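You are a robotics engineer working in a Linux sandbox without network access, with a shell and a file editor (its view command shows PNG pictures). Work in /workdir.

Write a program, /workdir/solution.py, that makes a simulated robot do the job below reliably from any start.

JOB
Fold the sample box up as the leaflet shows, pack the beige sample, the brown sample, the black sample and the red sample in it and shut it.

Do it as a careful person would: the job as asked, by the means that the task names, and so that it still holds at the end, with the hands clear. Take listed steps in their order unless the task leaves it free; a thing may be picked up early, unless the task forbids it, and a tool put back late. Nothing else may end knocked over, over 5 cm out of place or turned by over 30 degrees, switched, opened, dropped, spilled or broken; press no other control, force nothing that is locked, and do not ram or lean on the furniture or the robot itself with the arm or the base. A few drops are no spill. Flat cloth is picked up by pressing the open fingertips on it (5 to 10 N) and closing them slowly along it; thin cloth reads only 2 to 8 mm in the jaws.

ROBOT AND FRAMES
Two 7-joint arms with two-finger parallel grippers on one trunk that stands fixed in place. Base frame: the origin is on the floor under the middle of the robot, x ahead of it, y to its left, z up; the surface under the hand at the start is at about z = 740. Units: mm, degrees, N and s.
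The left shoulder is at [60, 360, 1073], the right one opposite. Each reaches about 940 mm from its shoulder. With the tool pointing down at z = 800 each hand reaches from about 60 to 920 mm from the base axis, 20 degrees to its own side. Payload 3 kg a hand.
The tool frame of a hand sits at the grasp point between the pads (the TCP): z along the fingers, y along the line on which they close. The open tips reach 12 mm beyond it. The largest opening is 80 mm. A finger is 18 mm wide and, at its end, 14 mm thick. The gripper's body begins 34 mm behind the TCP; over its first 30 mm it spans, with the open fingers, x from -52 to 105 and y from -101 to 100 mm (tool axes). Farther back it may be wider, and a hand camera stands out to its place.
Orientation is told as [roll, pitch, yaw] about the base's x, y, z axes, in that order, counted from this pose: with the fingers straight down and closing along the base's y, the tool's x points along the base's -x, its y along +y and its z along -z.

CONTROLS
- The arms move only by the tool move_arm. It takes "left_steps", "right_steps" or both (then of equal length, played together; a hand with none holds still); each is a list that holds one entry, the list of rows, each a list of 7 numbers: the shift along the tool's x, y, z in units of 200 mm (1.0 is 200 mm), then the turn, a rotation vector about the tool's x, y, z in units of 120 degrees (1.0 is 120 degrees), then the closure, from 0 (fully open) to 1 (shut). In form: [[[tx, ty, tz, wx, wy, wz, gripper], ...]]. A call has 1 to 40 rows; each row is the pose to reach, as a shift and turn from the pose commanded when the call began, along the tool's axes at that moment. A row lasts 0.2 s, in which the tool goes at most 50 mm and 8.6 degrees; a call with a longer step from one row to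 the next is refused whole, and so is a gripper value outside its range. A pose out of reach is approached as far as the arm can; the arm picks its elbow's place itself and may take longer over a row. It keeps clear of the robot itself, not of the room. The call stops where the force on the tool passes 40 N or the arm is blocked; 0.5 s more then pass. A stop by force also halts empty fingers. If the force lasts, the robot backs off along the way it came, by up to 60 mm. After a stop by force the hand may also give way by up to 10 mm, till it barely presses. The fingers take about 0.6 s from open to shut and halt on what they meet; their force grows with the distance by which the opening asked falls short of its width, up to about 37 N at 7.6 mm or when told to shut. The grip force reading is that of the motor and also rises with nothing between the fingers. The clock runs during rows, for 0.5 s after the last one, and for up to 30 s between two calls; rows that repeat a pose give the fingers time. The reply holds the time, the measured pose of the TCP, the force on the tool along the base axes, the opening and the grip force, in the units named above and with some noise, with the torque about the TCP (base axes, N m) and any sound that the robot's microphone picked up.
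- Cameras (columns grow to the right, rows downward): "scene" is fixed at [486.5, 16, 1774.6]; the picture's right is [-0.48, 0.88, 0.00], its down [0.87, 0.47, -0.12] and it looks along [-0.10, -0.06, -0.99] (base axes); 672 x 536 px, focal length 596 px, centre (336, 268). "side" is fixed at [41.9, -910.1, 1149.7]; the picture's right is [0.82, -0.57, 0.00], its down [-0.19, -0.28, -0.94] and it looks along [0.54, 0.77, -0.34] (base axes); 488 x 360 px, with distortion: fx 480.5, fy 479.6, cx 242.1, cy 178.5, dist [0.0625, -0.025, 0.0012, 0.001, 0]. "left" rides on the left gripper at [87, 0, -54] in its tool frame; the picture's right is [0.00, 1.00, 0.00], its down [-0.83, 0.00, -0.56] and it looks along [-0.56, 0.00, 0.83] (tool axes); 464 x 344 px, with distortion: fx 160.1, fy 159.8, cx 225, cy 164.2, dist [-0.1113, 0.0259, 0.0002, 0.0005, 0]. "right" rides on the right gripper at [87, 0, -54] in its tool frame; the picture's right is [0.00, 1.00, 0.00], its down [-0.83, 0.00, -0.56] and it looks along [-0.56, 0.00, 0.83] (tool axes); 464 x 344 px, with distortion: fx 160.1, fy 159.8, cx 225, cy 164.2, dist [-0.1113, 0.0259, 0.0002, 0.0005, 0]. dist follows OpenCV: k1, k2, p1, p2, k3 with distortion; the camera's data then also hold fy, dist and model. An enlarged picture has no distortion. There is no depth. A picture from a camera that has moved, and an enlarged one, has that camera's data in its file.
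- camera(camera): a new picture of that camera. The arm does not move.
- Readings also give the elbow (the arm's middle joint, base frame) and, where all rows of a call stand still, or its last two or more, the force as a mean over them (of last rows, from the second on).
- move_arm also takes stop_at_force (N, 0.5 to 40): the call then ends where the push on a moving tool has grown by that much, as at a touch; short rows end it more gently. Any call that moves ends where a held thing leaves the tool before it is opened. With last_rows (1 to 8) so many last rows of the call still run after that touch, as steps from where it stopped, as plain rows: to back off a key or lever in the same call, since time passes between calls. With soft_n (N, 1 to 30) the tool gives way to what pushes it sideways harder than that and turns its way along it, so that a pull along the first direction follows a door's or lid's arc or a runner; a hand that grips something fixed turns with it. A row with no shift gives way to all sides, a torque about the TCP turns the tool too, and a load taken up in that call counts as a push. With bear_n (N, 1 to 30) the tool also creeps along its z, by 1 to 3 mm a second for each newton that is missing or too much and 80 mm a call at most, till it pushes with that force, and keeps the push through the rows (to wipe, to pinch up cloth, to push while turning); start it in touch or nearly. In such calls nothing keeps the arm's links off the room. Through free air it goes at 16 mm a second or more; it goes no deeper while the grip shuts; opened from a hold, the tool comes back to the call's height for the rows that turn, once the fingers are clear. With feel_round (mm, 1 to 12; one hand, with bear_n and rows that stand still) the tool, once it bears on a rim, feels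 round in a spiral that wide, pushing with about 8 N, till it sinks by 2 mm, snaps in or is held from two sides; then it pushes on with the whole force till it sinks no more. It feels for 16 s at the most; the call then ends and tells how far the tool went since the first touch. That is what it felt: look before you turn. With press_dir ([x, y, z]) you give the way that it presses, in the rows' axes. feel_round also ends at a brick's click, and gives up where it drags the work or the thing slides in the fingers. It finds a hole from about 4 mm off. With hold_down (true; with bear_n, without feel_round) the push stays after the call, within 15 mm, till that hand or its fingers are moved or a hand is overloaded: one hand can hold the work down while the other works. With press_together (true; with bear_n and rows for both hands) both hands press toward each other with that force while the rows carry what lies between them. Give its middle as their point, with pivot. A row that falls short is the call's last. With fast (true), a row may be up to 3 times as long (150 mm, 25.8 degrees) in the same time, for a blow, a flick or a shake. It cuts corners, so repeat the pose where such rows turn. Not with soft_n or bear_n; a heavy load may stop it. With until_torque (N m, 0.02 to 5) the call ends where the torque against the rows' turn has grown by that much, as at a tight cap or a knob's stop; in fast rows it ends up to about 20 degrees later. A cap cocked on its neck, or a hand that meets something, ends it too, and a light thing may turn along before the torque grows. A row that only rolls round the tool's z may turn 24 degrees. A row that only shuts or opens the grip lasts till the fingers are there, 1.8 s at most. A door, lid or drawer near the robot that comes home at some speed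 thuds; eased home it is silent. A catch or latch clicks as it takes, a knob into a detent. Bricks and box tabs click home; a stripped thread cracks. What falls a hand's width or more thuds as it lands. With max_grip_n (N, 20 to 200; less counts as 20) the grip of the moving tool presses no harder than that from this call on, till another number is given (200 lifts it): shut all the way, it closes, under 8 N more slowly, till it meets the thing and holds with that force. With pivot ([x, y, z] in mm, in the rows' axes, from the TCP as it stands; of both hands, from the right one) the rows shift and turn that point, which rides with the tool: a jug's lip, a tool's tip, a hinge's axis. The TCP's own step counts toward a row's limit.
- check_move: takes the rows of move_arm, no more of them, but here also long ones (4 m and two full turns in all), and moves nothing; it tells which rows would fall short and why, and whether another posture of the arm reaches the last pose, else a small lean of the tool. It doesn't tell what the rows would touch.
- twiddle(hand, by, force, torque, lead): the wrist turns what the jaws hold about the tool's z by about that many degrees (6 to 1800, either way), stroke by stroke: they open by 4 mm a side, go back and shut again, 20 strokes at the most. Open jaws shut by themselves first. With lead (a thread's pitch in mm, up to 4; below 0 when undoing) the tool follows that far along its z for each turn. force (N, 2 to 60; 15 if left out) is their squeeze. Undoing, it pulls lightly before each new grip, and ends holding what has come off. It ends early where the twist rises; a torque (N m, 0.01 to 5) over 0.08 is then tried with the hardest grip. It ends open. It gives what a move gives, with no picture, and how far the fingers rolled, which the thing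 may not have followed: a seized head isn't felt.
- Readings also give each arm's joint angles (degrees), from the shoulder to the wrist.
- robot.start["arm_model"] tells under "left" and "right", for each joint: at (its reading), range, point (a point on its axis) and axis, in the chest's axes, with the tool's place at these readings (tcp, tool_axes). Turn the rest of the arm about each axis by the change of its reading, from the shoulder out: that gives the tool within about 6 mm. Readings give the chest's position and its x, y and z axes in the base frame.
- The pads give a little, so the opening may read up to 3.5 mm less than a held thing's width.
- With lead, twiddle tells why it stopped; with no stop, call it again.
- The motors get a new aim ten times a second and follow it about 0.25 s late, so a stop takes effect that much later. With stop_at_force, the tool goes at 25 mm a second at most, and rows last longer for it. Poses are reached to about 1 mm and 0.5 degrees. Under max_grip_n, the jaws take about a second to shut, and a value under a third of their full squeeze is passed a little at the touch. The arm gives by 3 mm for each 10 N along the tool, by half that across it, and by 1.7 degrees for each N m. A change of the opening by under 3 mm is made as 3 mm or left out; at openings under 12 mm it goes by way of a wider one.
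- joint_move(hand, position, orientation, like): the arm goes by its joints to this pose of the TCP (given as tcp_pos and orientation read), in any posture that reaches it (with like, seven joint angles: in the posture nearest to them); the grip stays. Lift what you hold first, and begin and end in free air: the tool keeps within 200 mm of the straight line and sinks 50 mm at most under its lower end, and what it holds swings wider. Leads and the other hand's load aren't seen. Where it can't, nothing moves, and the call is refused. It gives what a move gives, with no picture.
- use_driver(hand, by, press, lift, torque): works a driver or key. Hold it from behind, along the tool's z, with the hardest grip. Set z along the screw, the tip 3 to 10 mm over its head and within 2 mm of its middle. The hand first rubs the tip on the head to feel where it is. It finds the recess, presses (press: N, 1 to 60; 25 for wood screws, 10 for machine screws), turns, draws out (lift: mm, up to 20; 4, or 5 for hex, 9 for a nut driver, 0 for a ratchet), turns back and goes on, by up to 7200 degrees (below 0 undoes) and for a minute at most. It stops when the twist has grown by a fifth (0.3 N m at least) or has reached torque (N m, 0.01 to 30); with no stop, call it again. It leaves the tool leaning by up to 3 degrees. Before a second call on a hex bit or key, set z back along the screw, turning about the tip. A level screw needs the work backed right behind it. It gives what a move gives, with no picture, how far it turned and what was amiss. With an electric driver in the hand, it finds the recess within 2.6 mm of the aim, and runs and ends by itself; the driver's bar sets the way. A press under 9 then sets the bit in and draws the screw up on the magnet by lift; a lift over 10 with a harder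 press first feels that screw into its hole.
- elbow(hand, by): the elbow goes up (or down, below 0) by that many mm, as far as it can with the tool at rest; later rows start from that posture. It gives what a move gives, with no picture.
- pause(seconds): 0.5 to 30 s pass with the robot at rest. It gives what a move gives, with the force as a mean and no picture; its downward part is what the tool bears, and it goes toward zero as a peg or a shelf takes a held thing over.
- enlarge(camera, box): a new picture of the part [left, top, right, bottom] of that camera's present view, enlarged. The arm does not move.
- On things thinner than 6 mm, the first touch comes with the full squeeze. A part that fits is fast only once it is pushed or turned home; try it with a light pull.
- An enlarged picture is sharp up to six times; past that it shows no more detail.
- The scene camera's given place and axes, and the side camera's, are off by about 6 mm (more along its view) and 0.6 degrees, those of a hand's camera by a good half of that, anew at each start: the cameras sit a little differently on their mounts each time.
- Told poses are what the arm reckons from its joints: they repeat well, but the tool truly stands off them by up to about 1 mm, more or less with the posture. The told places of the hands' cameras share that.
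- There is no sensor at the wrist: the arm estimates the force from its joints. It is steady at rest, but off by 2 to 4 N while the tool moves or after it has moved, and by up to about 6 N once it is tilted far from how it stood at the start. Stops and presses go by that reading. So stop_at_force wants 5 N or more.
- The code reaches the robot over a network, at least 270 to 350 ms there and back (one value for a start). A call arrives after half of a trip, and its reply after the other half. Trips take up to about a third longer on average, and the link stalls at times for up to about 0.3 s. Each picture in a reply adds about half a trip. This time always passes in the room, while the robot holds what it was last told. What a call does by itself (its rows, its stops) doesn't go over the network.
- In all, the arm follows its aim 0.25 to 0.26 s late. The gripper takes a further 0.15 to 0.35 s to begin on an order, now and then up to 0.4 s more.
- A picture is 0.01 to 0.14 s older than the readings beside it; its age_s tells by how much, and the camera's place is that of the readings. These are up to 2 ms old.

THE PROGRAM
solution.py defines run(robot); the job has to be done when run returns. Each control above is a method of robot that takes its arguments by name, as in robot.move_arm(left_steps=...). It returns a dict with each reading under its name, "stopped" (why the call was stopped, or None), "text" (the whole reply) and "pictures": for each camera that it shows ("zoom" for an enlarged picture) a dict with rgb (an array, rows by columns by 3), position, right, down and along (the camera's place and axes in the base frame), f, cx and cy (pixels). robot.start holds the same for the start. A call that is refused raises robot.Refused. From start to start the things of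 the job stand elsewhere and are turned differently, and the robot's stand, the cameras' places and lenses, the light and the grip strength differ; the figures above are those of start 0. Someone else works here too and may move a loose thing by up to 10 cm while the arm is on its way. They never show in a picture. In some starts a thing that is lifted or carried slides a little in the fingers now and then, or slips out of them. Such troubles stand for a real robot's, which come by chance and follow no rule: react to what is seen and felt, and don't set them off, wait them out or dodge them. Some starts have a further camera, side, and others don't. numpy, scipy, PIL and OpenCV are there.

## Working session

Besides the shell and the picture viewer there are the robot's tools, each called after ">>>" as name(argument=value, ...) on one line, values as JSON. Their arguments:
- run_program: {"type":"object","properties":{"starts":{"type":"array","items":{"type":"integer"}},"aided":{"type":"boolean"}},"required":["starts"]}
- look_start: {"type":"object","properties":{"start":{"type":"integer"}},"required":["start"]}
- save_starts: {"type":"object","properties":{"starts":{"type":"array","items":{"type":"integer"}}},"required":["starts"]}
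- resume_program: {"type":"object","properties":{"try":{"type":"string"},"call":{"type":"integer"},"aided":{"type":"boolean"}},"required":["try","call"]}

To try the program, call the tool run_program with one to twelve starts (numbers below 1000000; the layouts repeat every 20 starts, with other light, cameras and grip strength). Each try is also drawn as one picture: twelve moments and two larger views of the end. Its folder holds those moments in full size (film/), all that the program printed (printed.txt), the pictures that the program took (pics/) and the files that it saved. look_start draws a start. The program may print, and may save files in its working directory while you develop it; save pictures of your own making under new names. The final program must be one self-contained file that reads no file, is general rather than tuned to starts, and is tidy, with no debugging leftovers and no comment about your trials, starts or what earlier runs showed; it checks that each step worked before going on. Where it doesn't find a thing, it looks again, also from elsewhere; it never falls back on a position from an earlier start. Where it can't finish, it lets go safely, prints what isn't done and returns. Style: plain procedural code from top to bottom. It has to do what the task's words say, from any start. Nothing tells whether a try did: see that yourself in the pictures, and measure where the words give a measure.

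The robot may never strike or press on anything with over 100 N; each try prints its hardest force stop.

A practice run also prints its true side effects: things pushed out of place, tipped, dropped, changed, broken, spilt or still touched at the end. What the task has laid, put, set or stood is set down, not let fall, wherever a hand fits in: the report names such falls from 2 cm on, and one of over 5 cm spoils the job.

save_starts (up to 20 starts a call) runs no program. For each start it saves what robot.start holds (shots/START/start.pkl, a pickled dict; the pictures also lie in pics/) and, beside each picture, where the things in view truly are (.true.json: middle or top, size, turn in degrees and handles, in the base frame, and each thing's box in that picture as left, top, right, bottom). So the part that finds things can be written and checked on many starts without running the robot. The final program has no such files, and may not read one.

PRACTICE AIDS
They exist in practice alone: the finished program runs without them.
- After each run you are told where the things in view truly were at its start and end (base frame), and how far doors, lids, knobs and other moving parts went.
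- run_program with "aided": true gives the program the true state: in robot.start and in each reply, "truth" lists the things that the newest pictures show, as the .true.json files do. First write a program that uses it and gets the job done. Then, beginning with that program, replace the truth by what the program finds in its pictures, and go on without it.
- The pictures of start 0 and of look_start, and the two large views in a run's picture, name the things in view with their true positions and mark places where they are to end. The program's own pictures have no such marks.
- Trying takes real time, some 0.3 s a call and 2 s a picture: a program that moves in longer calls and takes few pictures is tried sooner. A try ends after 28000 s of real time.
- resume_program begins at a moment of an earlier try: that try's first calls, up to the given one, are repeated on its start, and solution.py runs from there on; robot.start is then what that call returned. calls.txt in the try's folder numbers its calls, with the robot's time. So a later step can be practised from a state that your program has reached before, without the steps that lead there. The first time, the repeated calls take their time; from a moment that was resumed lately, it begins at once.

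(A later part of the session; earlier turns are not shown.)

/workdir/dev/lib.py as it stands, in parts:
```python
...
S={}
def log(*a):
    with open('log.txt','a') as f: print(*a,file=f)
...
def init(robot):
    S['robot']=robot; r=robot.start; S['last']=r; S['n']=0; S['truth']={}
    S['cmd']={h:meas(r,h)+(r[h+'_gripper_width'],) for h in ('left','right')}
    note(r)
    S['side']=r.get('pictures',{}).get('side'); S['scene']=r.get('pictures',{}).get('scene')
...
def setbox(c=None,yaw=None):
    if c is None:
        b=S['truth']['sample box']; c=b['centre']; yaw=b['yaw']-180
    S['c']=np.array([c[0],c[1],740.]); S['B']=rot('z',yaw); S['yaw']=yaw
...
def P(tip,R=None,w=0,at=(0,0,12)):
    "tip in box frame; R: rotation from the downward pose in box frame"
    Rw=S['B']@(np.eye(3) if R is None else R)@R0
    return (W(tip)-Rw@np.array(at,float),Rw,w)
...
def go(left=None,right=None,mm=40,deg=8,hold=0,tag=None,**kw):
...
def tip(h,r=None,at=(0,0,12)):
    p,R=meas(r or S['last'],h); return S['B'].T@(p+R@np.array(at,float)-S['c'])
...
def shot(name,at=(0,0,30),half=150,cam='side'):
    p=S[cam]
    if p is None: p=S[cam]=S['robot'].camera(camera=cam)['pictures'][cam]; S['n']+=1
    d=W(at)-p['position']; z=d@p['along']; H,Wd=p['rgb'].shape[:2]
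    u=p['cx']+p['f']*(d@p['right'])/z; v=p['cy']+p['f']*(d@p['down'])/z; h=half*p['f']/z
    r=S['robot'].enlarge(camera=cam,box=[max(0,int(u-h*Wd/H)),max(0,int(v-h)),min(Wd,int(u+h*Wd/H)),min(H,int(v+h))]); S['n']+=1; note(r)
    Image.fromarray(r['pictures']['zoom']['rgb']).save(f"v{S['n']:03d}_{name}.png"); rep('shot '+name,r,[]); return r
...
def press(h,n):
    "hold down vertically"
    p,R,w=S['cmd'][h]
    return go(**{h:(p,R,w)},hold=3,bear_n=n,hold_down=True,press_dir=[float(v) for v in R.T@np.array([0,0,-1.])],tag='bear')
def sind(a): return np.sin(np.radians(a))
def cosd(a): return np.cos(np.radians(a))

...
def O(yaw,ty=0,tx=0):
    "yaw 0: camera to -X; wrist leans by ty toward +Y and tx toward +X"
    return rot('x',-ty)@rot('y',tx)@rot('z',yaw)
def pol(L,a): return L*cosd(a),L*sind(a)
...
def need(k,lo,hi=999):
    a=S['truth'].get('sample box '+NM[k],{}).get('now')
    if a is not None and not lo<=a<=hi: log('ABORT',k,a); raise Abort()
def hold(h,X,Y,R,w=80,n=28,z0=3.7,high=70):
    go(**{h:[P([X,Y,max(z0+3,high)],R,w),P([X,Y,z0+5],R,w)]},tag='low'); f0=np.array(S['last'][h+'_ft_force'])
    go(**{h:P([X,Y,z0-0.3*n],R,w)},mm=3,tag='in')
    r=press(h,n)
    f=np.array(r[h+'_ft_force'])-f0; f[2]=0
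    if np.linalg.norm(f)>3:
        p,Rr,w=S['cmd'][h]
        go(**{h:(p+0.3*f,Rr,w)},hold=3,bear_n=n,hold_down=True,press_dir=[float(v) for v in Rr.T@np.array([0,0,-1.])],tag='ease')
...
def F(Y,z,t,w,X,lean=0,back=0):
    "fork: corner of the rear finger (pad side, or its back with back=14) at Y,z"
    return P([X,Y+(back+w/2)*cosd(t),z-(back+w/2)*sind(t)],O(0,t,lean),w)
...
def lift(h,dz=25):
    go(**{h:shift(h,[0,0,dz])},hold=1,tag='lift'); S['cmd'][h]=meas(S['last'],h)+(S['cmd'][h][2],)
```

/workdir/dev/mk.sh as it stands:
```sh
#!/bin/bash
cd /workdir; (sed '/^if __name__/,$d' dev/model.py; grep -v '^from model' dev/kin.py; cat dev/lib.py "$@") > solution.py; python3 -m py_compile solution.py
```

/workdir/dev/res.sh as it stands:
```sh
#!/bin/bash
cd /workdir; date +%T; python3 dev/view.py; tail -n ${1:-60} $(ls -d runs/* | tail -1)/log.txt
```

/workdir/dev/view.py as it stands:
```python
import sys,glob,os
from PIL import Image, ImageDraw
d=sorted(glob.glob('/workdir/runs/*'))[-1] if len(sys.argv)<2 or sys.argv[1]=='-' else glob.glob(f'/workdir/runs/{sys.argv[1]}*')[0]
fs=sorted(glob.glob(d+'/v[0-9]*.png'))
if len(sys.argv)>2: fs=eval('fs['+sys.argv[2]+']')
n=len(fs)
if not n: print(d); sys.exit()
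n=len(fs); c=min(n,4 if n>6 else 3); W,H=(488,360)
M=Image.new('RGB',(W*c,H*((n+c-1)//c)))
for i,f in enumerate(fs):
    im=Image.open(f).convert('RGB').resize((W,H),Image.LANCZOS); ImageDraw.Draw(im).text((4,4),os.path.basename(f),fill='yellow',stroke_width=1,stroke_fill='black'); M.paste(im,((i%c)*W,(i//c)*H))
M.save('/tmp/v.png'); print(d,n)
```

View /tmp/leaf.png

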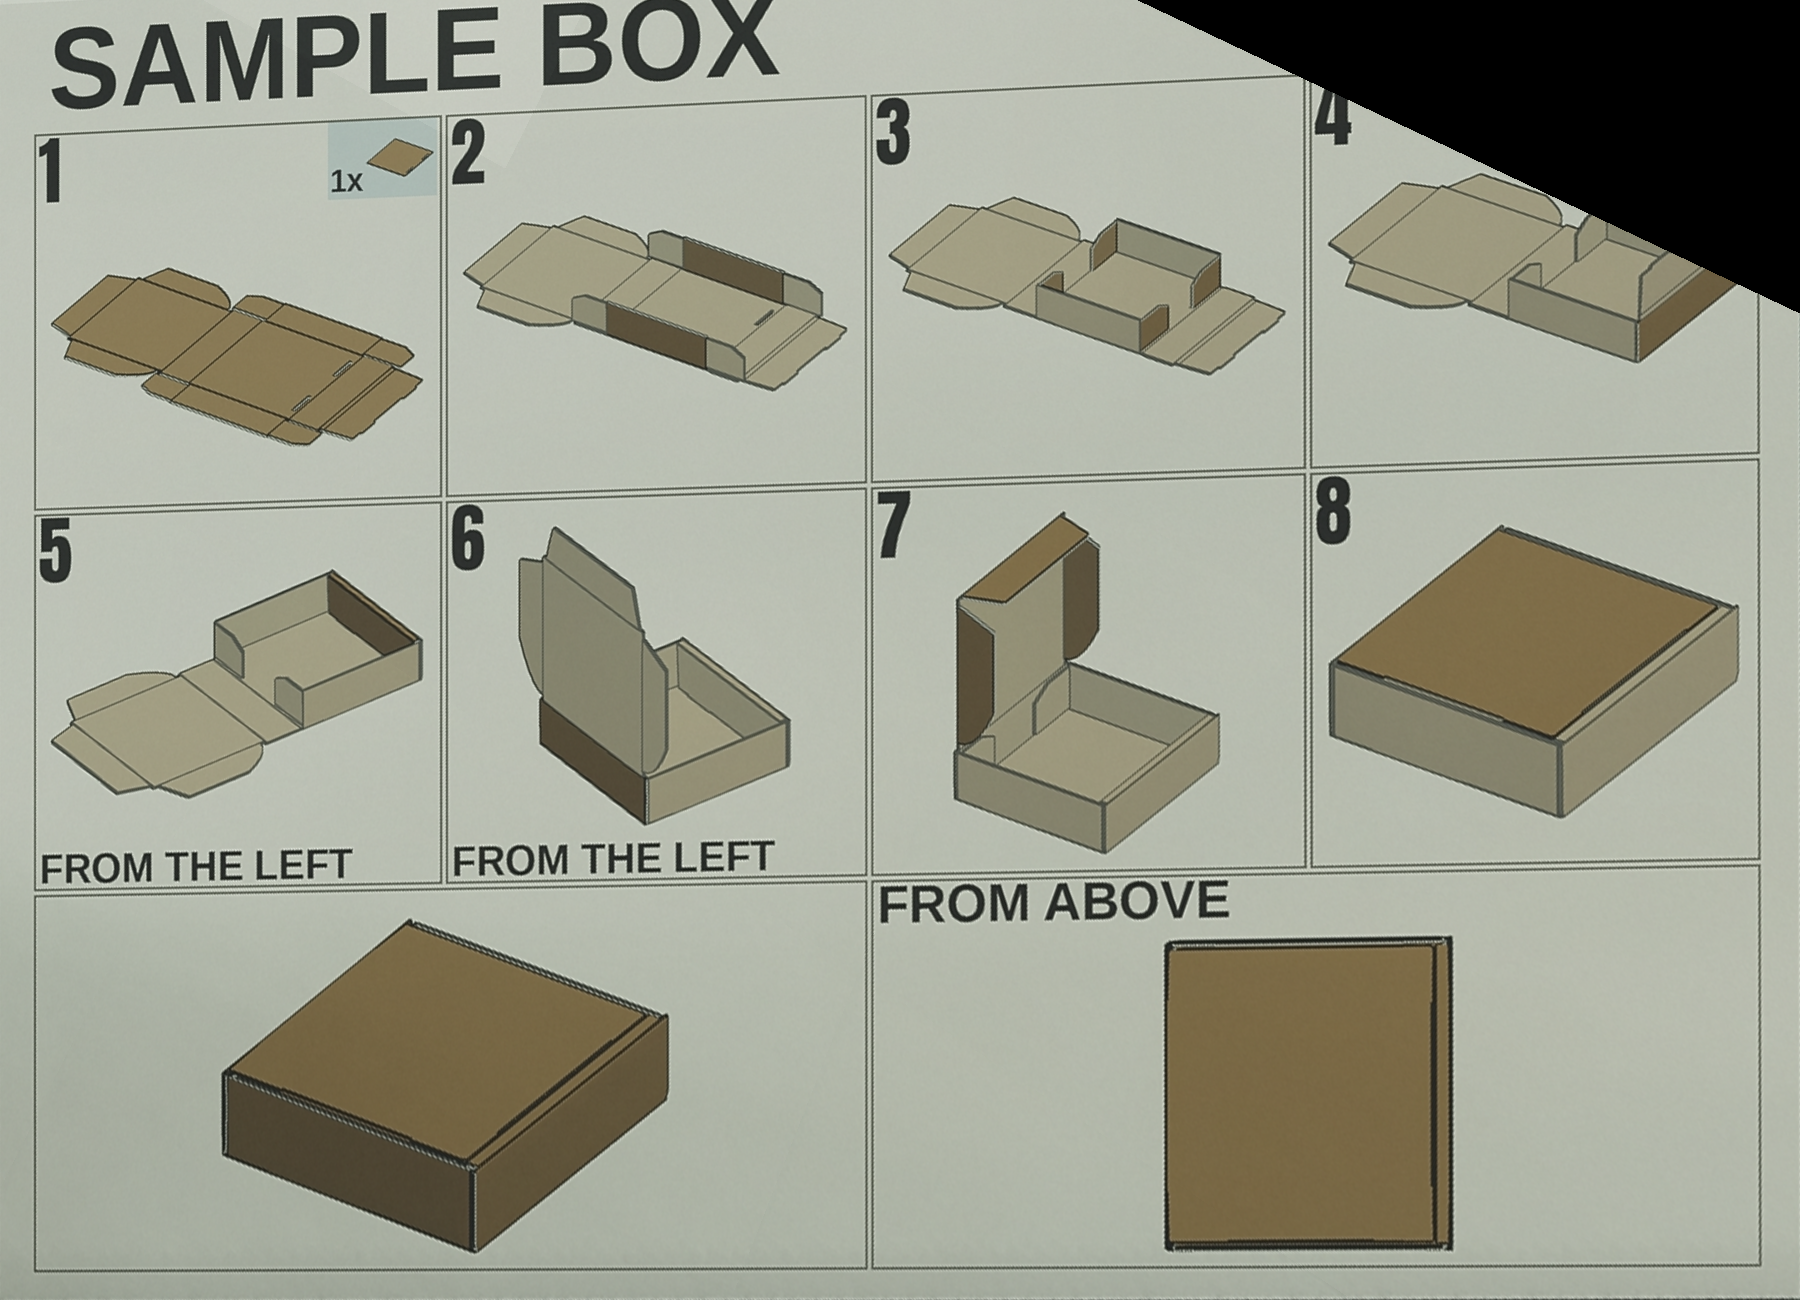

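```bash
cd /workdir; dev/res.sh 40 | cut -c1-240; cat runs/026_start18/calls.txt | tail -32 | cut -c1-150
```

```text
23:36:46
/workdir/runs/026_start18 5
[1] over 224.2 L tip[ 45.  205.2   5.7] err[ 0.   0.2 -0.3] F[-1.4  0.1 -3. ] w0.0 g13 R F[ 0.6 -1.8 29.5] | sF=72 sN=73 efF=84 ebF=84 ebN=82  box[0. 0. 1.] dy0 tilt0 | 
[2] table 225.9 L tip[ 45.4 204.4   0.2] err[0. 0. 0.] F[-0.4  0.3 -1.2] w0.0 g13 R F[ 1.2 -1.1 28.2] | sF=72 sN=73 efF=84 ebF=84 ebN=82  box[0. 0. 1.] dy0 tilt0 | stopped in row 4 (left hand): the force on the tool changed by as much as wa
[3] edge 228.2 L tip[ 45.  196.4   0.8] err[0. 0. 0.] F[-0.3  1.7 -3. ] w0.0 g13 R F[ 0.9 -1.3 28.8] | sF=72 sN=73 efF=84 ebF=84 ebN=82  box[0. 0. 1.] dy0 tilt0 | stopped in row 7 (left hand): the force on the tool changed by as much as was
hinge 80.00007310799518
[4] p1 232.7 L tip[ 44.9 151.3  73.1] err[-0.1 -0.1 -0.5] F[-0.3  2.  -2.7] w0.0 g13 R F[ 0.7 -1.6 28.8] | sF=72 sN=73 efF=84 ebF=84 ebN=82 top=9 in=-2  box[0. 0. 1.] dy0 tilt0 | 
[5] rel 235.8 L tip[ 44.8 152.1  19.4] err[-0.1 -0.7 -0.5] F[ 1.   0.9 -0.2] w79.9 g0 R F[ 0.6 -1.6 28.8] | sF=72 sN=73 efF=84 ebF=84 ebN=82 top=9 in=-2  box[0. 0. 1.] dy0 tilt0 | 
[7] shot rel  | sF=72 sN=73 efF=84 ebF=84 ebN=82 top=9 in=-2  box[0. 0. 1.] dy0 tilt0 | 
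[8] hook 241.5 L tip[57.4 56.8 67.9] err[-0.6  0.3  0. ] F[-0.2  4.4  1.2] w79.9 g0 R F[-0.9 -5.  28. ] | sF=72 sN=74 efF=84 ebF=84 ebN=82 fw=73 top=15 in=2  box[ 1. -2.  1.] dy0 tilt0 | 
[9] wall 243.3 L tip[59.3 45.9 64.2] err[0. 0. 0.] F[1.6 1.2 0.5] w79.9 g1 R F[-0.2  0.3  5.5] | sF=72 sN=74 efF=84 efN=84 ebF=84 ebN=81 fw=74 top=16 in=4  box[ -0. -11.   1.] dy-1 tilt0 | stopped in row 5 (left hand): the force on the tool
[10] shot wall  | sF=72 sN=74 efF=84 efN=84 ebF=84 ebN=81 fw=74 top=16 in=4  box[ -0. -11.   1.] dy-1 tilt0 | 
[11] rel 246.8 L tip[ 58.2 117.6 112.1] err[ 0.2  0.2 -1.8] F[ 0.5 -0.4 -1.9] w79.9 g0 R F[-0.1 -0.4  5.6] | sF=72 sN=74 efF=84 ebF=84 ebN=81 fw=40 top=11  box[ -0. -11.   1.] dy-1 tilt0 | 
[12] behind 249.9 L tip[ 57.9 152.8  53.4] err[-0.1  0.5 -0.6] F[0.2 5.2 2.3] w47.9 g0 R F[ 0.8 -1.   5.7] | sF=72 sN=74 efF=84 ebF=84 ebN=81 fw=47 top=16 in=3  box[ -0. -11.   1.] dy-1 tilt0 | 
[13] shot behind  | sF=72 sN=74 efF=84 ebF=84 ebN=81 fw=47 top=16 in=3  box[ -0. -11.   1.] dy-1 tilt0 | 
[14] roll0 253.2 L tip[ 57.4 102.1  61.2] err[-0.6  0.4 -1.7] F[-0.5  3.  -2.3] w47.9 g0 R F[ 0.7 -1.4  6.1] | sF=72 sN=74 efF=88 efN=88 ebF=84 ebN=81 fw=86 top=15 in=2  box[ -0. -11.   2.] dy-1 tilt0 | 
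[15] roll1 254.9 L tip[57.7 83.9 54.5] err[-0.3  0.3 -0.4] F[-2.6  3.4  2.3] w48.2 g0 R F[ 1.3 -1.1  5.4] | sF=72 sN=73 efF=107 efN=111 ebF=84 ebN=81 fw=96 top=26 in=7  box[  1. -11.   1.] dy-2 tilt0 | 
[16] shot roll1  | sF=72 sN=73 efF=108 efN=111 ebF=84 ebN=81 fw=96 top=26 in=7  box[  1. -11.   1.] dy-2 tilt0 | 
[17] roll2 257.7 L tip[63.1 69.3 55.1] err[0. 0. 0.] F[2.  5.8 4.5] w47.5 g0 R F[-0.5 -5.8  6.6] | sF=68 sN=70 efF=139 ebF=84 ebN=82 fw=103 top=31 in=6  box[  4. -14.   1.] dy-4 tilt0 | stopped in row 6 (left hand): the force on the tool pa
[18] roll3 259.3 L tip[65.1 66.9 59.5] err[0. 0. 0.] F[0.4 6.2 6.2] w47.2 g0 R F[-0.9 -4.6  5.7] | sF=67 sN=68 efF=141 ebF=84 ebN=82 fw=104 top=29 in=5  box[  5. -16.   1.] dy-5 tilt0 | stopped in row 4 (left hand): the force on the tool pa
[19] shot roll3  | sF=67 sN=68 efF=141 ebF=84 ebN=82 fw=104 top=29 in=5  box[  5. -16.   1.] dy-5 tilt0 | 
79 193.2 s move_arm
80 196.6 s move_arm
81 198.9 s move_arm
82 201.2 s move_arm
83 205.2 s move_arm
84 208.6 s move_arm
85 210.9 s move_arm
86 214.4 s move_arm
87 215.7 s move_arm
88 217.0 s move_arm
89 219.0 s move_arm
90 220.7 s move_arm
91 222.3 s move_arm
92 224.2 s move_arm
93 225.9 s move_arm
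94 228.2 s move_arm
95 232.7 s move_arm
96 235.8 s move_arm
97 236.2 s camera
98 236.8 s enlarge
99 241.5 s move_arm
100 243.3 s move_arm
101 243.6 s enlarge
102 246.8 s move_arm
103 249.9 s move_arm
104 250.3 s enlarge
105 253.2 s move_arm
106 254.9 s move_arm
107 255.3 s enlarge
108 257.7 s move_arm
109 259.3 s move_arm
110 259.7 s enlarge
```

```bash
cd /workdir; cat >> dev/lib.py <<'EOF'
def frontwall(h='left'):
    G=lambda p,**k: go(**{h:p},**k); hinge=81.6; L=102.4; z0=0
    Q=lambda u,z: F(hinge+u,z+z0,0,0,45,0,14)
    G([Q(L+7,80),Q(L+7,6)],hold=2,tag='over')
    G([Q(L+7,-5)],mm=3,stop_at_force=5,tag='table'); z0=tip(h)[2]
    G([Q(L+7,0.3),Q(L-10,0.3)],mm=3,stop_at_force=5,tag='edge')
    log('hinge',tip(h)[1]-14-L)
    G([Q(L-6,0.2)]+[Q(*pol(L-7-0.25*a,a)) for a in (6,12,20,28,36)],mm=8,hold=5,tag='p1')
    H=lambda u,z,t=20,X=45,lean=0: P([X,hinge+u-40*cosd(t),z+z0+40*sind(t)],O(0,t,lean),80)
    G([Q(L+10,65),H(L+8,65),H(L+8,6)],mm=20,hold=1,tag='rel')
    G([H(96,7),H(82,18),H(66,42),H(42,62,20,52,5),H(14,68,20,58,10),H(0,70,20,58,10)],mm=8,hold=15,tag='hook')
    shot('wall',(0,90,50),120)
    G([H(45,66,20,58,10),H(75,66,20,58,10),H(75,110,20,58,10)],mm=15,hold=1,tag='rel')
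EOF
cat > dev/e3.py <<'EOF'
def main(robot):
    init(robot); S['both']=1
    setbox(); lift('right'); hold('right',8,-90,O(180,0,-10),80,28,high=20)
    frontwall()
    h='left'; G=lambda p,**k: go(**{h:p},**k)
    B=lambda Y,z,t=25: F(Y,z,t,70,58,10,14)
    C=lambda Y,z,t,w: F(Y,z,t,w,58,10)
    G([B(150,125),B(150,70),B(118,76)],mm=20,hold=1,tag='behind')
    G([B(90,82),B(65,79)],mm=8,hold=1,tag='roll0')
    shot('roll0',(0,90,50),120)
    G([B(52,66)],mm=8,hold=1,tag='roll1')
    shot('roll1',(0,90,50),120)
    G([C(47,55,25,70)],mm=8,hold=1,tag='roll2')
    G([C(47,55,25,44)],mm=3,hold=3,tag='roll2b')
    shot('roll2',(0,90,50),120)
    G([C(42,40,12,44)],mm=6,hold=1,tag='roll3')
    G([C(41,25,0,44)],mm=6,hold=1,tag='roll4')
    shot('roll4',(0,90,50),120)
EOF
dev/mk.sh dev/e3.py
```

```text
(no output)
```

>>> resume_program(try="024_start18", call=91, aided=true)

```text
start 18: the program ran to its end; ended at 272 s after 25 calls; force stops 1, the hardest at 40 N; side effects: sample box is still touched; sample box back is still touched; sample box lid is still touched; picture: runs/027_start18/film.png
truly, at the start (base frame, mm): sample box middle [500.0, -123.0, 741.0], turned 166.0 degrees; sample middle [681.0, 218.0, 749.0], turned 77.0 degrees; sample box inside top [500.0, -125.0, 743.0], turned 166.0 degrees; sample middle [537.0, 168.0, 749.0], turned 127.0 degrees; sample middle [688.0, 109.0, 749.0], turned -169.0 degrees; sample middle [444.0, 159.0, 749.0], turned -108.0 degrees; sample box back wall middle [476.0, -226.0, 741.0], turned to -0.0 degrees (shut 90.0, open 0.0); sample box right back ear middle [369.0, -200.0, 741.0], turned to 0.0 degrees (shut 90.0, open 0.0); sample box left back ear middle [583.0, -251.0,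 741.0], turned to 0.0 degrees (shut 90.0, open 0.0); sample box right side middle [393.0, -98.0, 741.0], turned to -0.0 degrees (shut 90.0, open 0.0); sample box left side middle [607.0, -149.0, 741.0], turned to 0.0 degrees (shut 90.0, open 0.0); sample box lid middle [452.0, -323.0, 741.0], turned to -0.0 degrees (shut 90.0, open 0.0); sample box front wall middle [525.0, -21.0, 741.0], turned to -0.0 degrees (shut 90.0, open 0.0); sample box right lid wing middle [354.0, -303.0, 741.0], turned to 0.0 degrees (shut 90.0, open 0.0); sample box left lid wing middle [549.0, -349.0, 741.0], turned to 0.0 degrees (shut 90.0, open 0.0); sample box wall top middle [531.0, 5.0, 741.0], turned to -0.0 degrees (shut 90.0, open 0.0)
truly, at the end (base frame, mm): sample box middle [516.0, -14.0, 741.0], turned 180.0 degrees; sample middle [701.0, 330.0, 749.0], turned 180.0 degrees; sample box inside top [516.0, -16.0, 743.0], turned 180.0 degrees; sample middle [520.0, 330.0, 749.0], turned 180.0 degrees; sample middle [610.0, 330.0, 749.0], turned -180.0 degrees; sample middle [429.0, 330.0, 749.0], turned 0.0 degrees; sample box left front ear middle [582.0, 67.0, 773.0], turned to 83.8 degrees (shut 90.0, open 0.0); sample box back wall middle [516.0, -119.0, 741.0], turned to 0.0 degrees (shut 90.0, open 0.0); sample box left back ear middle [585.0, -95.0, 772.0], turned to 84.0 degrees (shut 90.0, open 0.0); sample box right back ear middle [447.0, -96.0, 772.0], turned to 81.5 degrees (shut 90.0, open 0.0); sample box front wall middle [516.0, 91.0, 742.0], turned to 0.0 degrees (shut 90.0, open 0.0); sample box left side middle [610.0, -14.0, 764.0], turned to 71.6 degrees (shut 90.0, open 0.0); sample box wall top middle [516.0, 118.0, 742.0], turned to -0.2 degrees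 (shut 90.0, open 0.0); sample box inner wall middle [516.0, 145.0, 742.0], turned to 0.2 degrees (shut 90.0, open 0.0); sample box lid middle [516.0, -219.0, 741.0], turned to 0.0 degrees (shut 90.0, open 0.0); sample box right front ear middle [450.0, 68.0, 772.0], turned to 81.8 degrees (shut 90.0, open 0.0)
truly, parts that move: sample box back wall turns from 90 (shut) to 0 (open) degrees: -0 at the start, -0 to 0.1 on the way, 0 at the end; sample box right back ear turns from 90 (shut) to 0 (open) degrees: 0 at the start, 0 to 81.9 on the way, 81.5 at the end; sample box left back ear turns from 90 (shut) to 0 (open) degrees: 0 at the start, 0 to 84.1 on the way, 84 at the end; sample box right side turns from 90 (shut) to 0 (open) degrees: -0 at the start, -0 to 73 on the way, 73 at the end; sample box left side turns from 90 (shut) to 0 (open) degrees: 0 at the start, 0 to 71.6 on the way, 71.6 at the end; sample box lid turns from 90 (shut) to 0 (open) degrees: -0 at the start, -0 to -0 on the way, 0 at the end; sample box front wall turns from 90 (shut) to 0 (open) degrees: -0 at the start, -0 to 0.1 on the way, 0 at the end; sample box right lid wing turns from 90 (shut) to 0 (open) degrees: 0 at the start, 0 to 0.4 on the way, 0.4 at the end
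```

```bash
cd /workdir; dev/res.sh 40 | cut -c1-240
```

```text
23:41:56
/workdir/runs/027_start18 5
[1] lift 223.6 L F[ 0.6 -0.1 -2.1] R tip[  7.9 -78.6  17. ] err[ -2.8  -2.9 -12.3] F[ 0.4 -0.  -0.5] w60.1 g0 | sF=72 sN=73 efF=84 ebF=84 ebN=82  box[-1. -1.  1.] dy0 tilt0 | 
[2] low 224.9 L F[ 0.4 -0.2 -1.9] R tip[  7.9 -89.7   9.9] err[-0.   0.3  1.2] F[0.9 0.3 0.5] w79.9 g0 | sF=72 sN=73 ebF=84 ebN=82  box[-1. -1.  1.] dy0 tilt0 | 
[3] in 226.8 L F[ 0.4 -0.2 -1.9] R tip[  7.8 -88.9   4.5] err[-0.1  1.1  9.2] F[-2.8 -4.5 20.3] w79.9 g0 | sF=72 sN=73 ebF=84 ebN=82  box[-1. -1.  1.] dy0 tilt0 | 
[4] bear 228.5 L F[ 0.3 -0.2 -1.9] R tip[  7.8 -88.9   4.4] err[0. 0. 0.] F[-4.4 -6.  28.1] w79.9 g0 | sF=72 sN=73 ebF=84 ebN=82  box[-1. -1.  1.] dy0 tilt0 | 
[5] ease 230.2 L F[ 0.4 -0.3 -1.9] R tip[  7.8 -88.9   4.4] err[0. 0. 0.] F[ 0.6  0.1 28.2] w79.9 g0 | sF=72 sN=73 ebF=84 ebN=82  box[-1. -1.  1.] dy0 tilt0 | 
[6] over 232.2 L tip[ 44.8 204.6   6. ] err[-0.2 -0.5  0. ] F[-0.3  0.5 -1.6] w0.0 g19 R F[ 0.5  0.2 27.8] | sF=72 sN=73 efF=84 ebF=84 ebN=82  box[-1. -1.  1.] dy0 tilt0 | 
[7] table 233.8 L tip[ 45.9 205.7   0.5] err[0. 0. 0.] F[ 0.1  0.7 -1.6] w7.6 g4 R F[ 0.5 -0.7  2.4] | sF=72 sN=73 efF=84 ebF=84 ebN=82  box[-1. -1.  1.] dy0 tilt0 | stopped in row 4 (left hand): the force on the tool passed its limit at 40
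[8] edge 236.0 L tip[ 44.9 187.3   0.3] err[-0.1 -0.8 -0.5] F[ 0.   1.6 -2.6] w0.0 g0 R F[ 0.4 -1.2  1.9] | sF=72 sN=73 efF=84 ebF=84 ebN=82  box[ -2. -10.   1.] dy0 tilt0 | 
hinge 70.86283118318562
[9] p1 240.1 L tip[ 45.  164.9  50.6] err[-0.  -0.7 -0.7] F[-0.7  0.2 -2.4] w0.0 g0 R F[ 0.7 -0.8  1.6] | sF=72 sN=73 efF=84 ebF=84 ebN=82  box[ -2. -10.   1.] dy0 tilt0 | 
[10] rel 243.0 L tip[ 45.  153.4  19.4] err[-0.  -1.  -0.8] F[ 0.1  1.2 -1.6] w79.9 g0 R F[ 0.1 -0.7  2.1] | sF=72 sN=73 efF=84 ebF=84 ebN=82  box[ -2. -10.   1.] dy0 tilt0 | 
[11] hook 250.8 L tip[58.2 43.5 83.8] err[ 0.2 -0.6 -0.4] F[ 1.1  1.4 -1.1] w79.9 g0 R F[ 0.8 -0.   1. ] | sF=72 sN=73 efF=84 efN=82 ebF=84 ebN=82  box[ -1. -10.   1.] dy0 tilt0 | 
[13] shot wall  | sF=72 sN=73 efF=84 efN=82 ebF=84 ebN=82  box[ -1. -10.   1.] dy0 tilt0 | 
[14] rel 254.9 L tip[ 57.8 118.3 123.6] err[-0.2 -0.8 -0.6] F[-0.5  0.  -1.9] w79.9 g0 R F[ 0.9 -0.2  1.2] | sF=72 sN=73 efF=84 ebF=84 ebN=82  box[ -1. -10.   1.] dy0 tilt0 | 
[15] behind 257.8 L tip[ 58.  162.1  55.1] err[ 0.  -0.3 -0.2] F[ 0.8  2.4 -2.6] w69.1 g0 R F[0.4 0.4 1.9] | sF=72 sN=73 efF=84 ebF=84 ebN=82  box[ -1. -10.   1.] dy0 tilt0 | 
[16] roll0 260.5 L tip[ 58.  108.4  57.6] err[ 0.  -1.  -0.7] F[0.5 1.5 0.2] w69.1 g0 R F[-0.  -0.1  2.1] | sF=72 sN=73 efF=84 ebF=84 ebN=82  box[ -1. -10.   1.] dy0 tilt0 | 
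[17] shot roll0  | sF=72 sN=73 efF=84 ebF=84 ebN=82  box[ -1. -10.   1.] dy0 tilt0 | 
[18] roll1 262.8 L tip[58.2 95.6 44.1] err[ 0.2 -0.8 -1.2] F[ 0.6  2.  -0.4] w69.1 g0 R F[ 0.4 -0.1  1.7] | sF=72 sN=73 efF=84 ebF=84 ebN=82  box[ -1. -10.   1.] dy0 tilt0 | 
[19] shot roll1  | sF=72 sN=73 efF=84 ebF=84 ebN=82  box[ -1. -10.   1.] dy0 tilt0 | 
[20] roll2 265.1 L tip[58.  78.3 39.5] err[ 0.  -0.4 -0.7] F[ 0.7  1.2 -0.8] w69.1 g0 R F[0.2 0.1 1.9] | sF=72 sN=73 efF=84 ebF=84 ebN=82  box[ -1. -10.   1.] dy0 tilt0 | 
[21] roll2b 267.6 L tip[58.2 66.4 44.5] err[ 0.2 -0.5 -1.2] F[ 0.8  2.1 -1.2] w43.9 g0 R F[0.3 0.4 1.7] | sF=72 sN=73 efF=84 ebF=84 ebN=82  box[ -1. -10.   1.] dy0 tilt0 | 
[22] shot roll2  | sF=72 sN=73 efF=84 ebF=84 ebN=82  box[ -1. -10.   1.] dy0 tilt0 | 
[23] roll3 269.7 L tip[57.6 62.6 35. ] err[-0.4 -0.9 -0.5] F[ 0.3 -0.3 -1.4] w43.9 g0 R F[0.4 0.4 2. ] | sF=72 efF=84 efN=82 ebF=84 ebN=82  box[ -1. -10.   1.] dy0 tilt0 | 
[24] roll4 271.2 L tip[58.3 62.6 24.8] err[ 0.3 -0.4 -0.2] F[-1.1  0.  -1.3] w43.9 g0 R F[0.4 0.5 2. ] | sF=72 efF=84 efN=82 ebF=84 ebN=82  box[ -1. -10.   1.] dy0 tilt0 | 
[25] shot roll4  | sF=72 efF=84 efN=82 ebF=84 ebN=82  box[ -1. -10.   1.] dy0 tilt0 | 
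```

View /tmp/v.png

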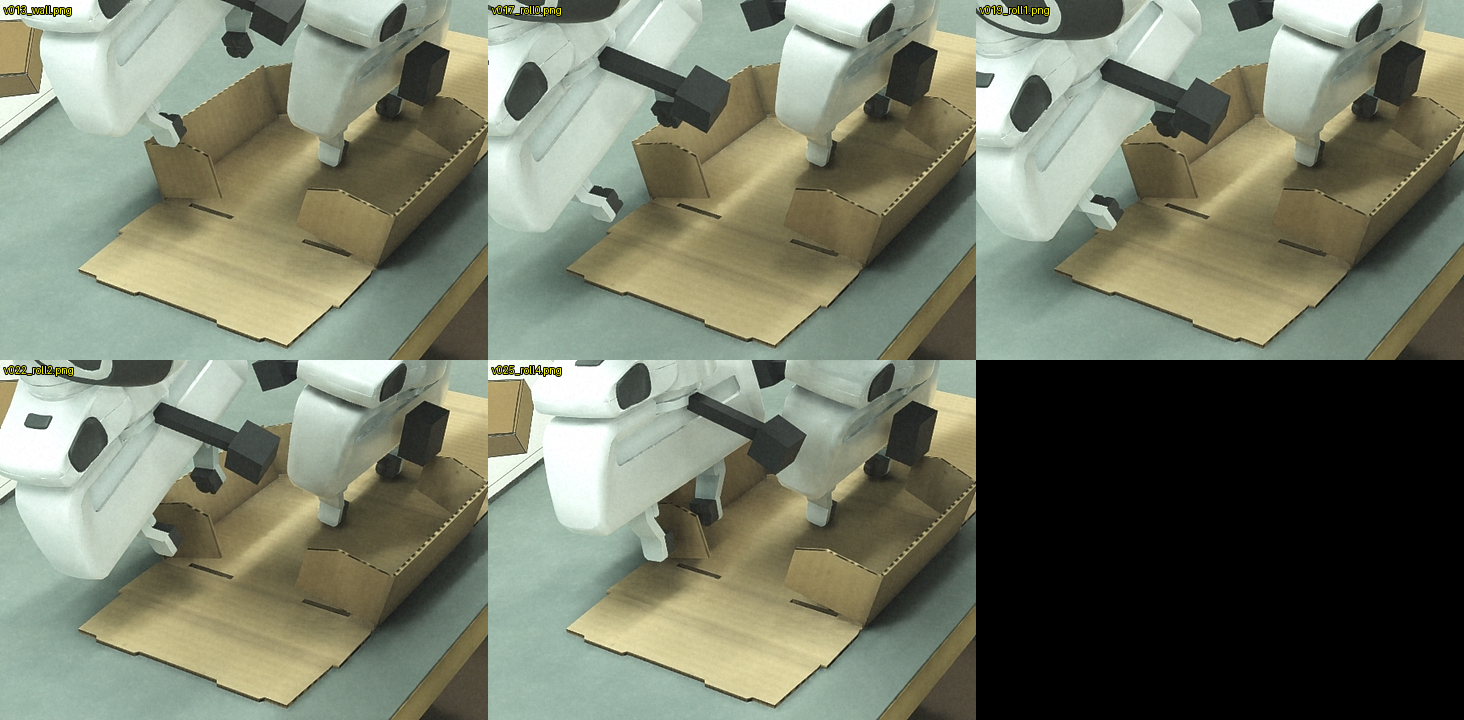

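```bash
cd /workdir; python3 - <<'EOF'
s=open('dev/lib.py').read()
i=s.rindex('def frontwall')
t=s[i:]
t=t.replace("Q=lambda u,z: F(hinge+u,z+z0,0,0,45,0,14)","Q=lambda u,z: F(hinge+u,z+z0,0,0,45,6,14)")
t=t.replace("G([Q(L+7,80),Q(L+7,6)],hold=2,tag='over')","G([Q(L+7,80),Q(L+7,10),Q(L+7,4)],hold=2,tag='over')")
t=t.replace("G([Q(L+7,-5)],mm=3,stop_at_force=5,tag='table'); z0=tip(h)[2]","G([Q(L+7,-5)],mm=1.2,stop_at_force=5,tag='table'); z0=tip(h)[2]\n    if S['last']['right_ft_force'][2]<15: press('right',28)")
t=t.replace("    G([H(96,7)","    need('top',3)\n    G([H(96,7)")
open('dev/lib.py','w').write(s[:i]+t)
EOF
sed -i "s/setbox(); lift('right'); hold('right',8,-90,O(180,0,-10),80,28,high=20)/setbox(); S['cmd']['right']=S['cmd']['right'][:2]+(80,)/" dev/e3.py
dev/mk.sh dev/e3.py
```

```text
(no output)
```

>>> resume_program(try="027_start18", call=96, aided=true)

```text
start 18: the program ran to its end; ended at 273 s after 20 calls; force stops 2, the hardest at 48 N; side effects: sample box is still touched; sample box inner is still touched; sample box back is still touched; sample box lid is still touched; sample box right back ear is still touched; picture: runs/028_start18/film.png
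truly, at the start (base frame, mm): sample box middle [500.0, -123.0, 741.0], turned 166.0 degrees; sample middle [681.0, 218.0, 749.0], turned 77.0 degrees; sample box inside top [500.0, -125.0, 743.0], turned 166.0 degrees; sample middle [537.0, 168.0, 749.0], turned 127.0 degrees; sample middle [688.0, 109.0, 749.0], turned -169.0 degrees; sample middle [444.0, 159.0, 749.0], turned -108.0 degrees; sample box back wall middle [476.0, -226.0, 741.0], turned to -0.0 degrees (shut 90.0, open 0.0); sample box right back ear middle [369.0, -200.0, 741.0], turned to 0.0 degrees (shut 90.0, open 0.0); sample box left back ear middle [583.0, -251.0, 741.0], turned to 0.0 degrees (shut 90.0, open 0.0); sample box right side middle [393.0, -98.0, 741.0], turned to -0.0 degrees (shut 90.0, open 0.0); sample box left side middle [607.0, -149.0, 741.0], turned to 0.0 degrees (shut 90.0, open 0.0); sample box lid middle [452.0, -323.0, 741.0], turned to -0.0 degrees (shut 90.0, open 0.0); sample box front wall middle [525.0, -21.0, 741.0], turned to -0.0 degrees (shut 90.0, open 0.0); sample box right lid wing middle [354.0, -303.0, 741.0], turned to 0.0 degrees (shut 90.0, open 0.0); sample box left lid wing middle [549.0, -349.0, 741.0], turned to 0.0 degrees (shut 90.0, open 0.0); sample box wall top middle [531.0, 5.0, 741.0], turned to -0.0 degrees (shut 90.0, open 0.0)
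truly, at the end (base frame, mm): sample box middle [523.0, -10.0, 741.0], turned 178.0 degrees; sample middle [701.0, 330.0, 749.0], turned 180.0 degrees; sample box inside top [523.0, -11.0, 743.0], turned 178.0 degrees; sample middle [520.0, 330.0, 749.0], turned 180.0 degrees; sample middle [610.0, 330.0, 749.0], turned -180.0 degrees; sample middle [429.0, 330.0, 749.0], turned 0.0 degrees; sample box back wall middle [518.0, -115.0, 741.0], turned to 0.0 degrees (shut 90.0, open 0.0); sample box left front ear middle [599.0, 45.0, 770.0], turned to 135.6 degrees (shut 90.0, open 0.0); sample box wall top middle [526.0, 61.0, 789.0], turned to 56.5 degrees (shut 90.0, open 0.0); sample box inner wall middle [525.0, 35.0, 796.0], turned to 10.9 degrees (shut 90.0, open 0.0); sample box left back ear middle [587.0, -93.0, 772.0], turned to 84.0 degrees (shut 90.0, open 0.0); sample box front wall middle [526.0, 68.0, 765.0], turned to 99.6 degrees (shut 90.0, open 0.0); sample box right back ear middle [451.0, -89.0, 771.0], turned to 81.3 degrees (shut 90.0, open 0.0); sample box left side middle [616.0, -13.0, 764.0], turned to 73.1 degrees (shut 90.0, open 0.0); sample box lid middle [514.0, -215.0, 741.0], turned to -0.0 degrees (shut 90.0, open 0.0); sample box right side middle [430.0, -6.0, 764.0], turned to 73.2 degrees (shut 90.0, open 0.0)
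truly, parts that move: sample box back wall turns from 90 (shut) to 0 (open) degrees: -0 at the start, -0 to 0.1 on the way, 0 at the end; sample box right back ear turns from 90 (shut) to 0 (open) degrees: 0 at the start, 0 to 81.9 on the way, 81.3 at the end; sample box left back ear turns from 90 (shut) to 0 (open) degrees: 0 at the start, 0 to 84.1 on the way, 84 at the end; sample box right side turns from 90 (shut) to 0 (open) degrees: -0 at the start, -0 to 74 on the way, 73.2 at the end; sample box left side turns from 90 (shut) to 0 (open) degrees: 0 at the start, 0 to 73.7 on the way, 73.1 at the end; sample box lid turns from 90 (shut) to 0 (open) degrees: -0 at the start, -0 to -0 on the way, -0 at the end; sample box front wall turns from 90 (shut) to 0 (open) degrees: -0 at the start, -0 to 101.8 on the way, 99.6 at the end; sample box right lid wing turns from 90 (shut) to 0 (open) degrees: 0 at the start, 0 to 0.4 on the way, 0.4 at the end
```

```bash
cd /workdir; dev/res.sh 40 | cut -c1-240
```

```text
23:44:33
/workdir/runs/028_start18 5
[1] over 232.2 L tip[ 45.1 204.7   4.1] err[ 0.  -0.2  0.1] F[-0.3  0.9 -1.8] w0.0 g18 R F[ 0.5 -0.  28.1] | sF=72 sN=73 efF=84 ebF=84 ebN=82  box[0. 0. 1.] dy0 tilt0 | 
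[2] table 234.3 L tip[ 44.9 204.6   1.2] err[0. 0. 0.] F[-0.5  1.4 -2.2] w0.0 g19 R F[ 0.5 -0.  28. ] | sF=72 sN=73 efF=84 ebF=84 ebN=82  box[0. 0. 1.] dy0 tilt0 | stopped in row 6 (left hand): the force on the tool changed by as much as wa
[3] edge 236.0 L tip[ 45.4 201.2   1.5] err[0. 0. 0.] F[-0.5 -1.2 -3.1] w0.0 g19 R F[ 0.2 -0.4 28.3] | sF=72 sN=73 efF=84 ebF=84 ebN=82  box[0. 0. 1.] dy0 tilt0 | stopped in row 4 (left hand): the force on the tool changed by as much as was
hinge 84.78158581142512
[4] p1 240.3 L tip[ 46.  168.8  53.4] err[0.9 3.3 1.4] F[ 2.2  5.1 -0.4] w0.0 g19 R F[ 0.2 -1.4 28.3] | sF=72 sN=73 efF=84 ebF=84 ebN=82 fw=6 top=40 in=15  box[ 1. -0.  1.] dy0 tilt0 | 
[5] rel 243.2 L tip[ 44.6 155.   20.4] err[-0.3  0.6 -0.4] F[ 0.1  0.8 -1.1] w79.6 g0 R F[ 0.1 -1.  27.9] | sF=72 sN=73 efF=84 ebF=84 ebN=82 top=16  box[ 1. -0.  1.] dy0 tilt0 | 
[6] hook 251.1 L tip[57.6 44.9 85.1] err[-0.4  0.8  0.3] F[1.1 3.9 1.1] w79.9 g0 R F[ 1.6 -2.2 27.3] | sF=72 sN=74 efF=84 ebF=84 ebN=81 fw=76 top=30 in=8  box[ 4. -1.  1.] dy-1 tilt0 | 
[8] shot wall  | sF=72 sN=74 efF=84 ebF=84 ebN=81 fw=76 top=30 in=8  box[ 4. -1.  1.] dy-1 tilt0 | 
[9] rel 255.3 L tip[ 58.2 120.1 124.9] err[0.2 1.  0.1] F[ 0.7  1.6 -3. ] w79.6 g0 R F[ 1.8 -2.1 27.5] | sF=72 sN=74 efF=84 ebF=84 ebN=81 fw=41 top=18 in=3  box[ 4. -1.  1.] dy-1 tilt0 | 
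[10] behind 258.2 L tip[ 57.7 163.4  54.9] err[-0.3  1.  -0.4] F[ 0.1  2.8 -1.4] w69.5 g0 R F[ 1.5 -2.9 27.6] | sF=72 sN=74 efF=84 ebF=84 ebN=81 fw=53 top=19 in=3  box[ 4. -1.  1.] dy-1 tilt0 | 
[11] roll0 260.8 L tip[ 57.7 110.3  59.1] err[-0.3  0.9  0.8] F[-0.7  2.8  2.5] w69.5 g0 R F[ 1.7 -3.2 27.5] | sF=72 efF=92 efN=91 ebF=84 ebN=81 fw=86 top=28 in=7  box[ 4. -1.  1.] dy-1 tilt0 | 
[12] shot roll0  | sF=72 efF=92 efN=91 ebF=84 ebN=81 fw=86 top=28 in=7  box[ 4. -1.  1.] dy-1 tilt0 | 
[13] roll1 263.2 L tip[58.1 95.8 48.1] err[ 0.1 -0.5  2.8] F[0.  0.9 6.1] w70.2 g2 R F[ 1.1 -3.  27.6] | sF=74 efF=106 efN=104 ebF=84 ebN=81 fw=93 top=41 in=13  box[ 4. -1.  1.] dy-1 tilt0 | 
[14] shot roll1  | sF=74 efF=106 efN=104 ebF=84 ebN=81 fw=93 top=41 in=13  box[ 4. -1.  1.] dy-1 tilt0 | 
[15] roll2 265.6 L tip[58.4 80.7 42.5] err[0.4 2.1 2.3] F[-0.2  7.3  3.3] w69.1 g0 R F[ 1.6 -3.1 27.4] | sF=71 sN=74 efF=138 ebF=84 ebN=81 fw=102 top=51 in=11  box[ 4. -1.  1.] dy-1 tilt0 | 
[16] roll2b 268.0 L tip[58.6 68.5 47.4] err[0.6 1.6 1.7] F[-0.6  4.6  2.9] w43.6 g0 R F[ 1.6 -3.  27.4] | sF=72 sN=74 efF=138 ebF=84 ebN=81 fw=101 top=55 in=10  box[ 4. -1.  1.] dy-1 tilt0 | 
[17] shot roll2  | sF=72 sN=74 efF=138 ebF=84 ebN=81 fw=101 top=55 in=10  box[ 4. -1.  1.] dy-1 tilt0 | 
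[18] roll3 270.3 L tip[60.5 67.2 51.7] err[0. 0. 0.] F[-1.1  0.7  3.5] w43.9 g0 R F[ 1.  -2.1  4.5] | sF=72 sN=73 efF=137 ebF=84 ebN=81 fw=100 top=56 in=10  box[ 5. -3.  1.] dy-2 tilt0 | stopped in row 3 (left hand): the force on the tool p
[19] roll4 271.9 L tip[61.8 66.  53.8] err[0. 0. 0.] F[-2.7  1.3 -1.1] w43.6 g0 R F[-0.5 -0.4  3.1] | sF=73 sN=73 efF=139 ebF=84 ebN=81 fw=100 top=57 in=11  box[ 6. -4.  2.] dy-2 tilt0 | stopped in row 4 (left hand): the force on the tool p
[20] shot roll4  | sF=73 sN=73 efF=136 ebF=84 ebN=81 fw=100 top=56 in=11  box[ 7. -5.  1.] dy-2 tilt0 | 
```

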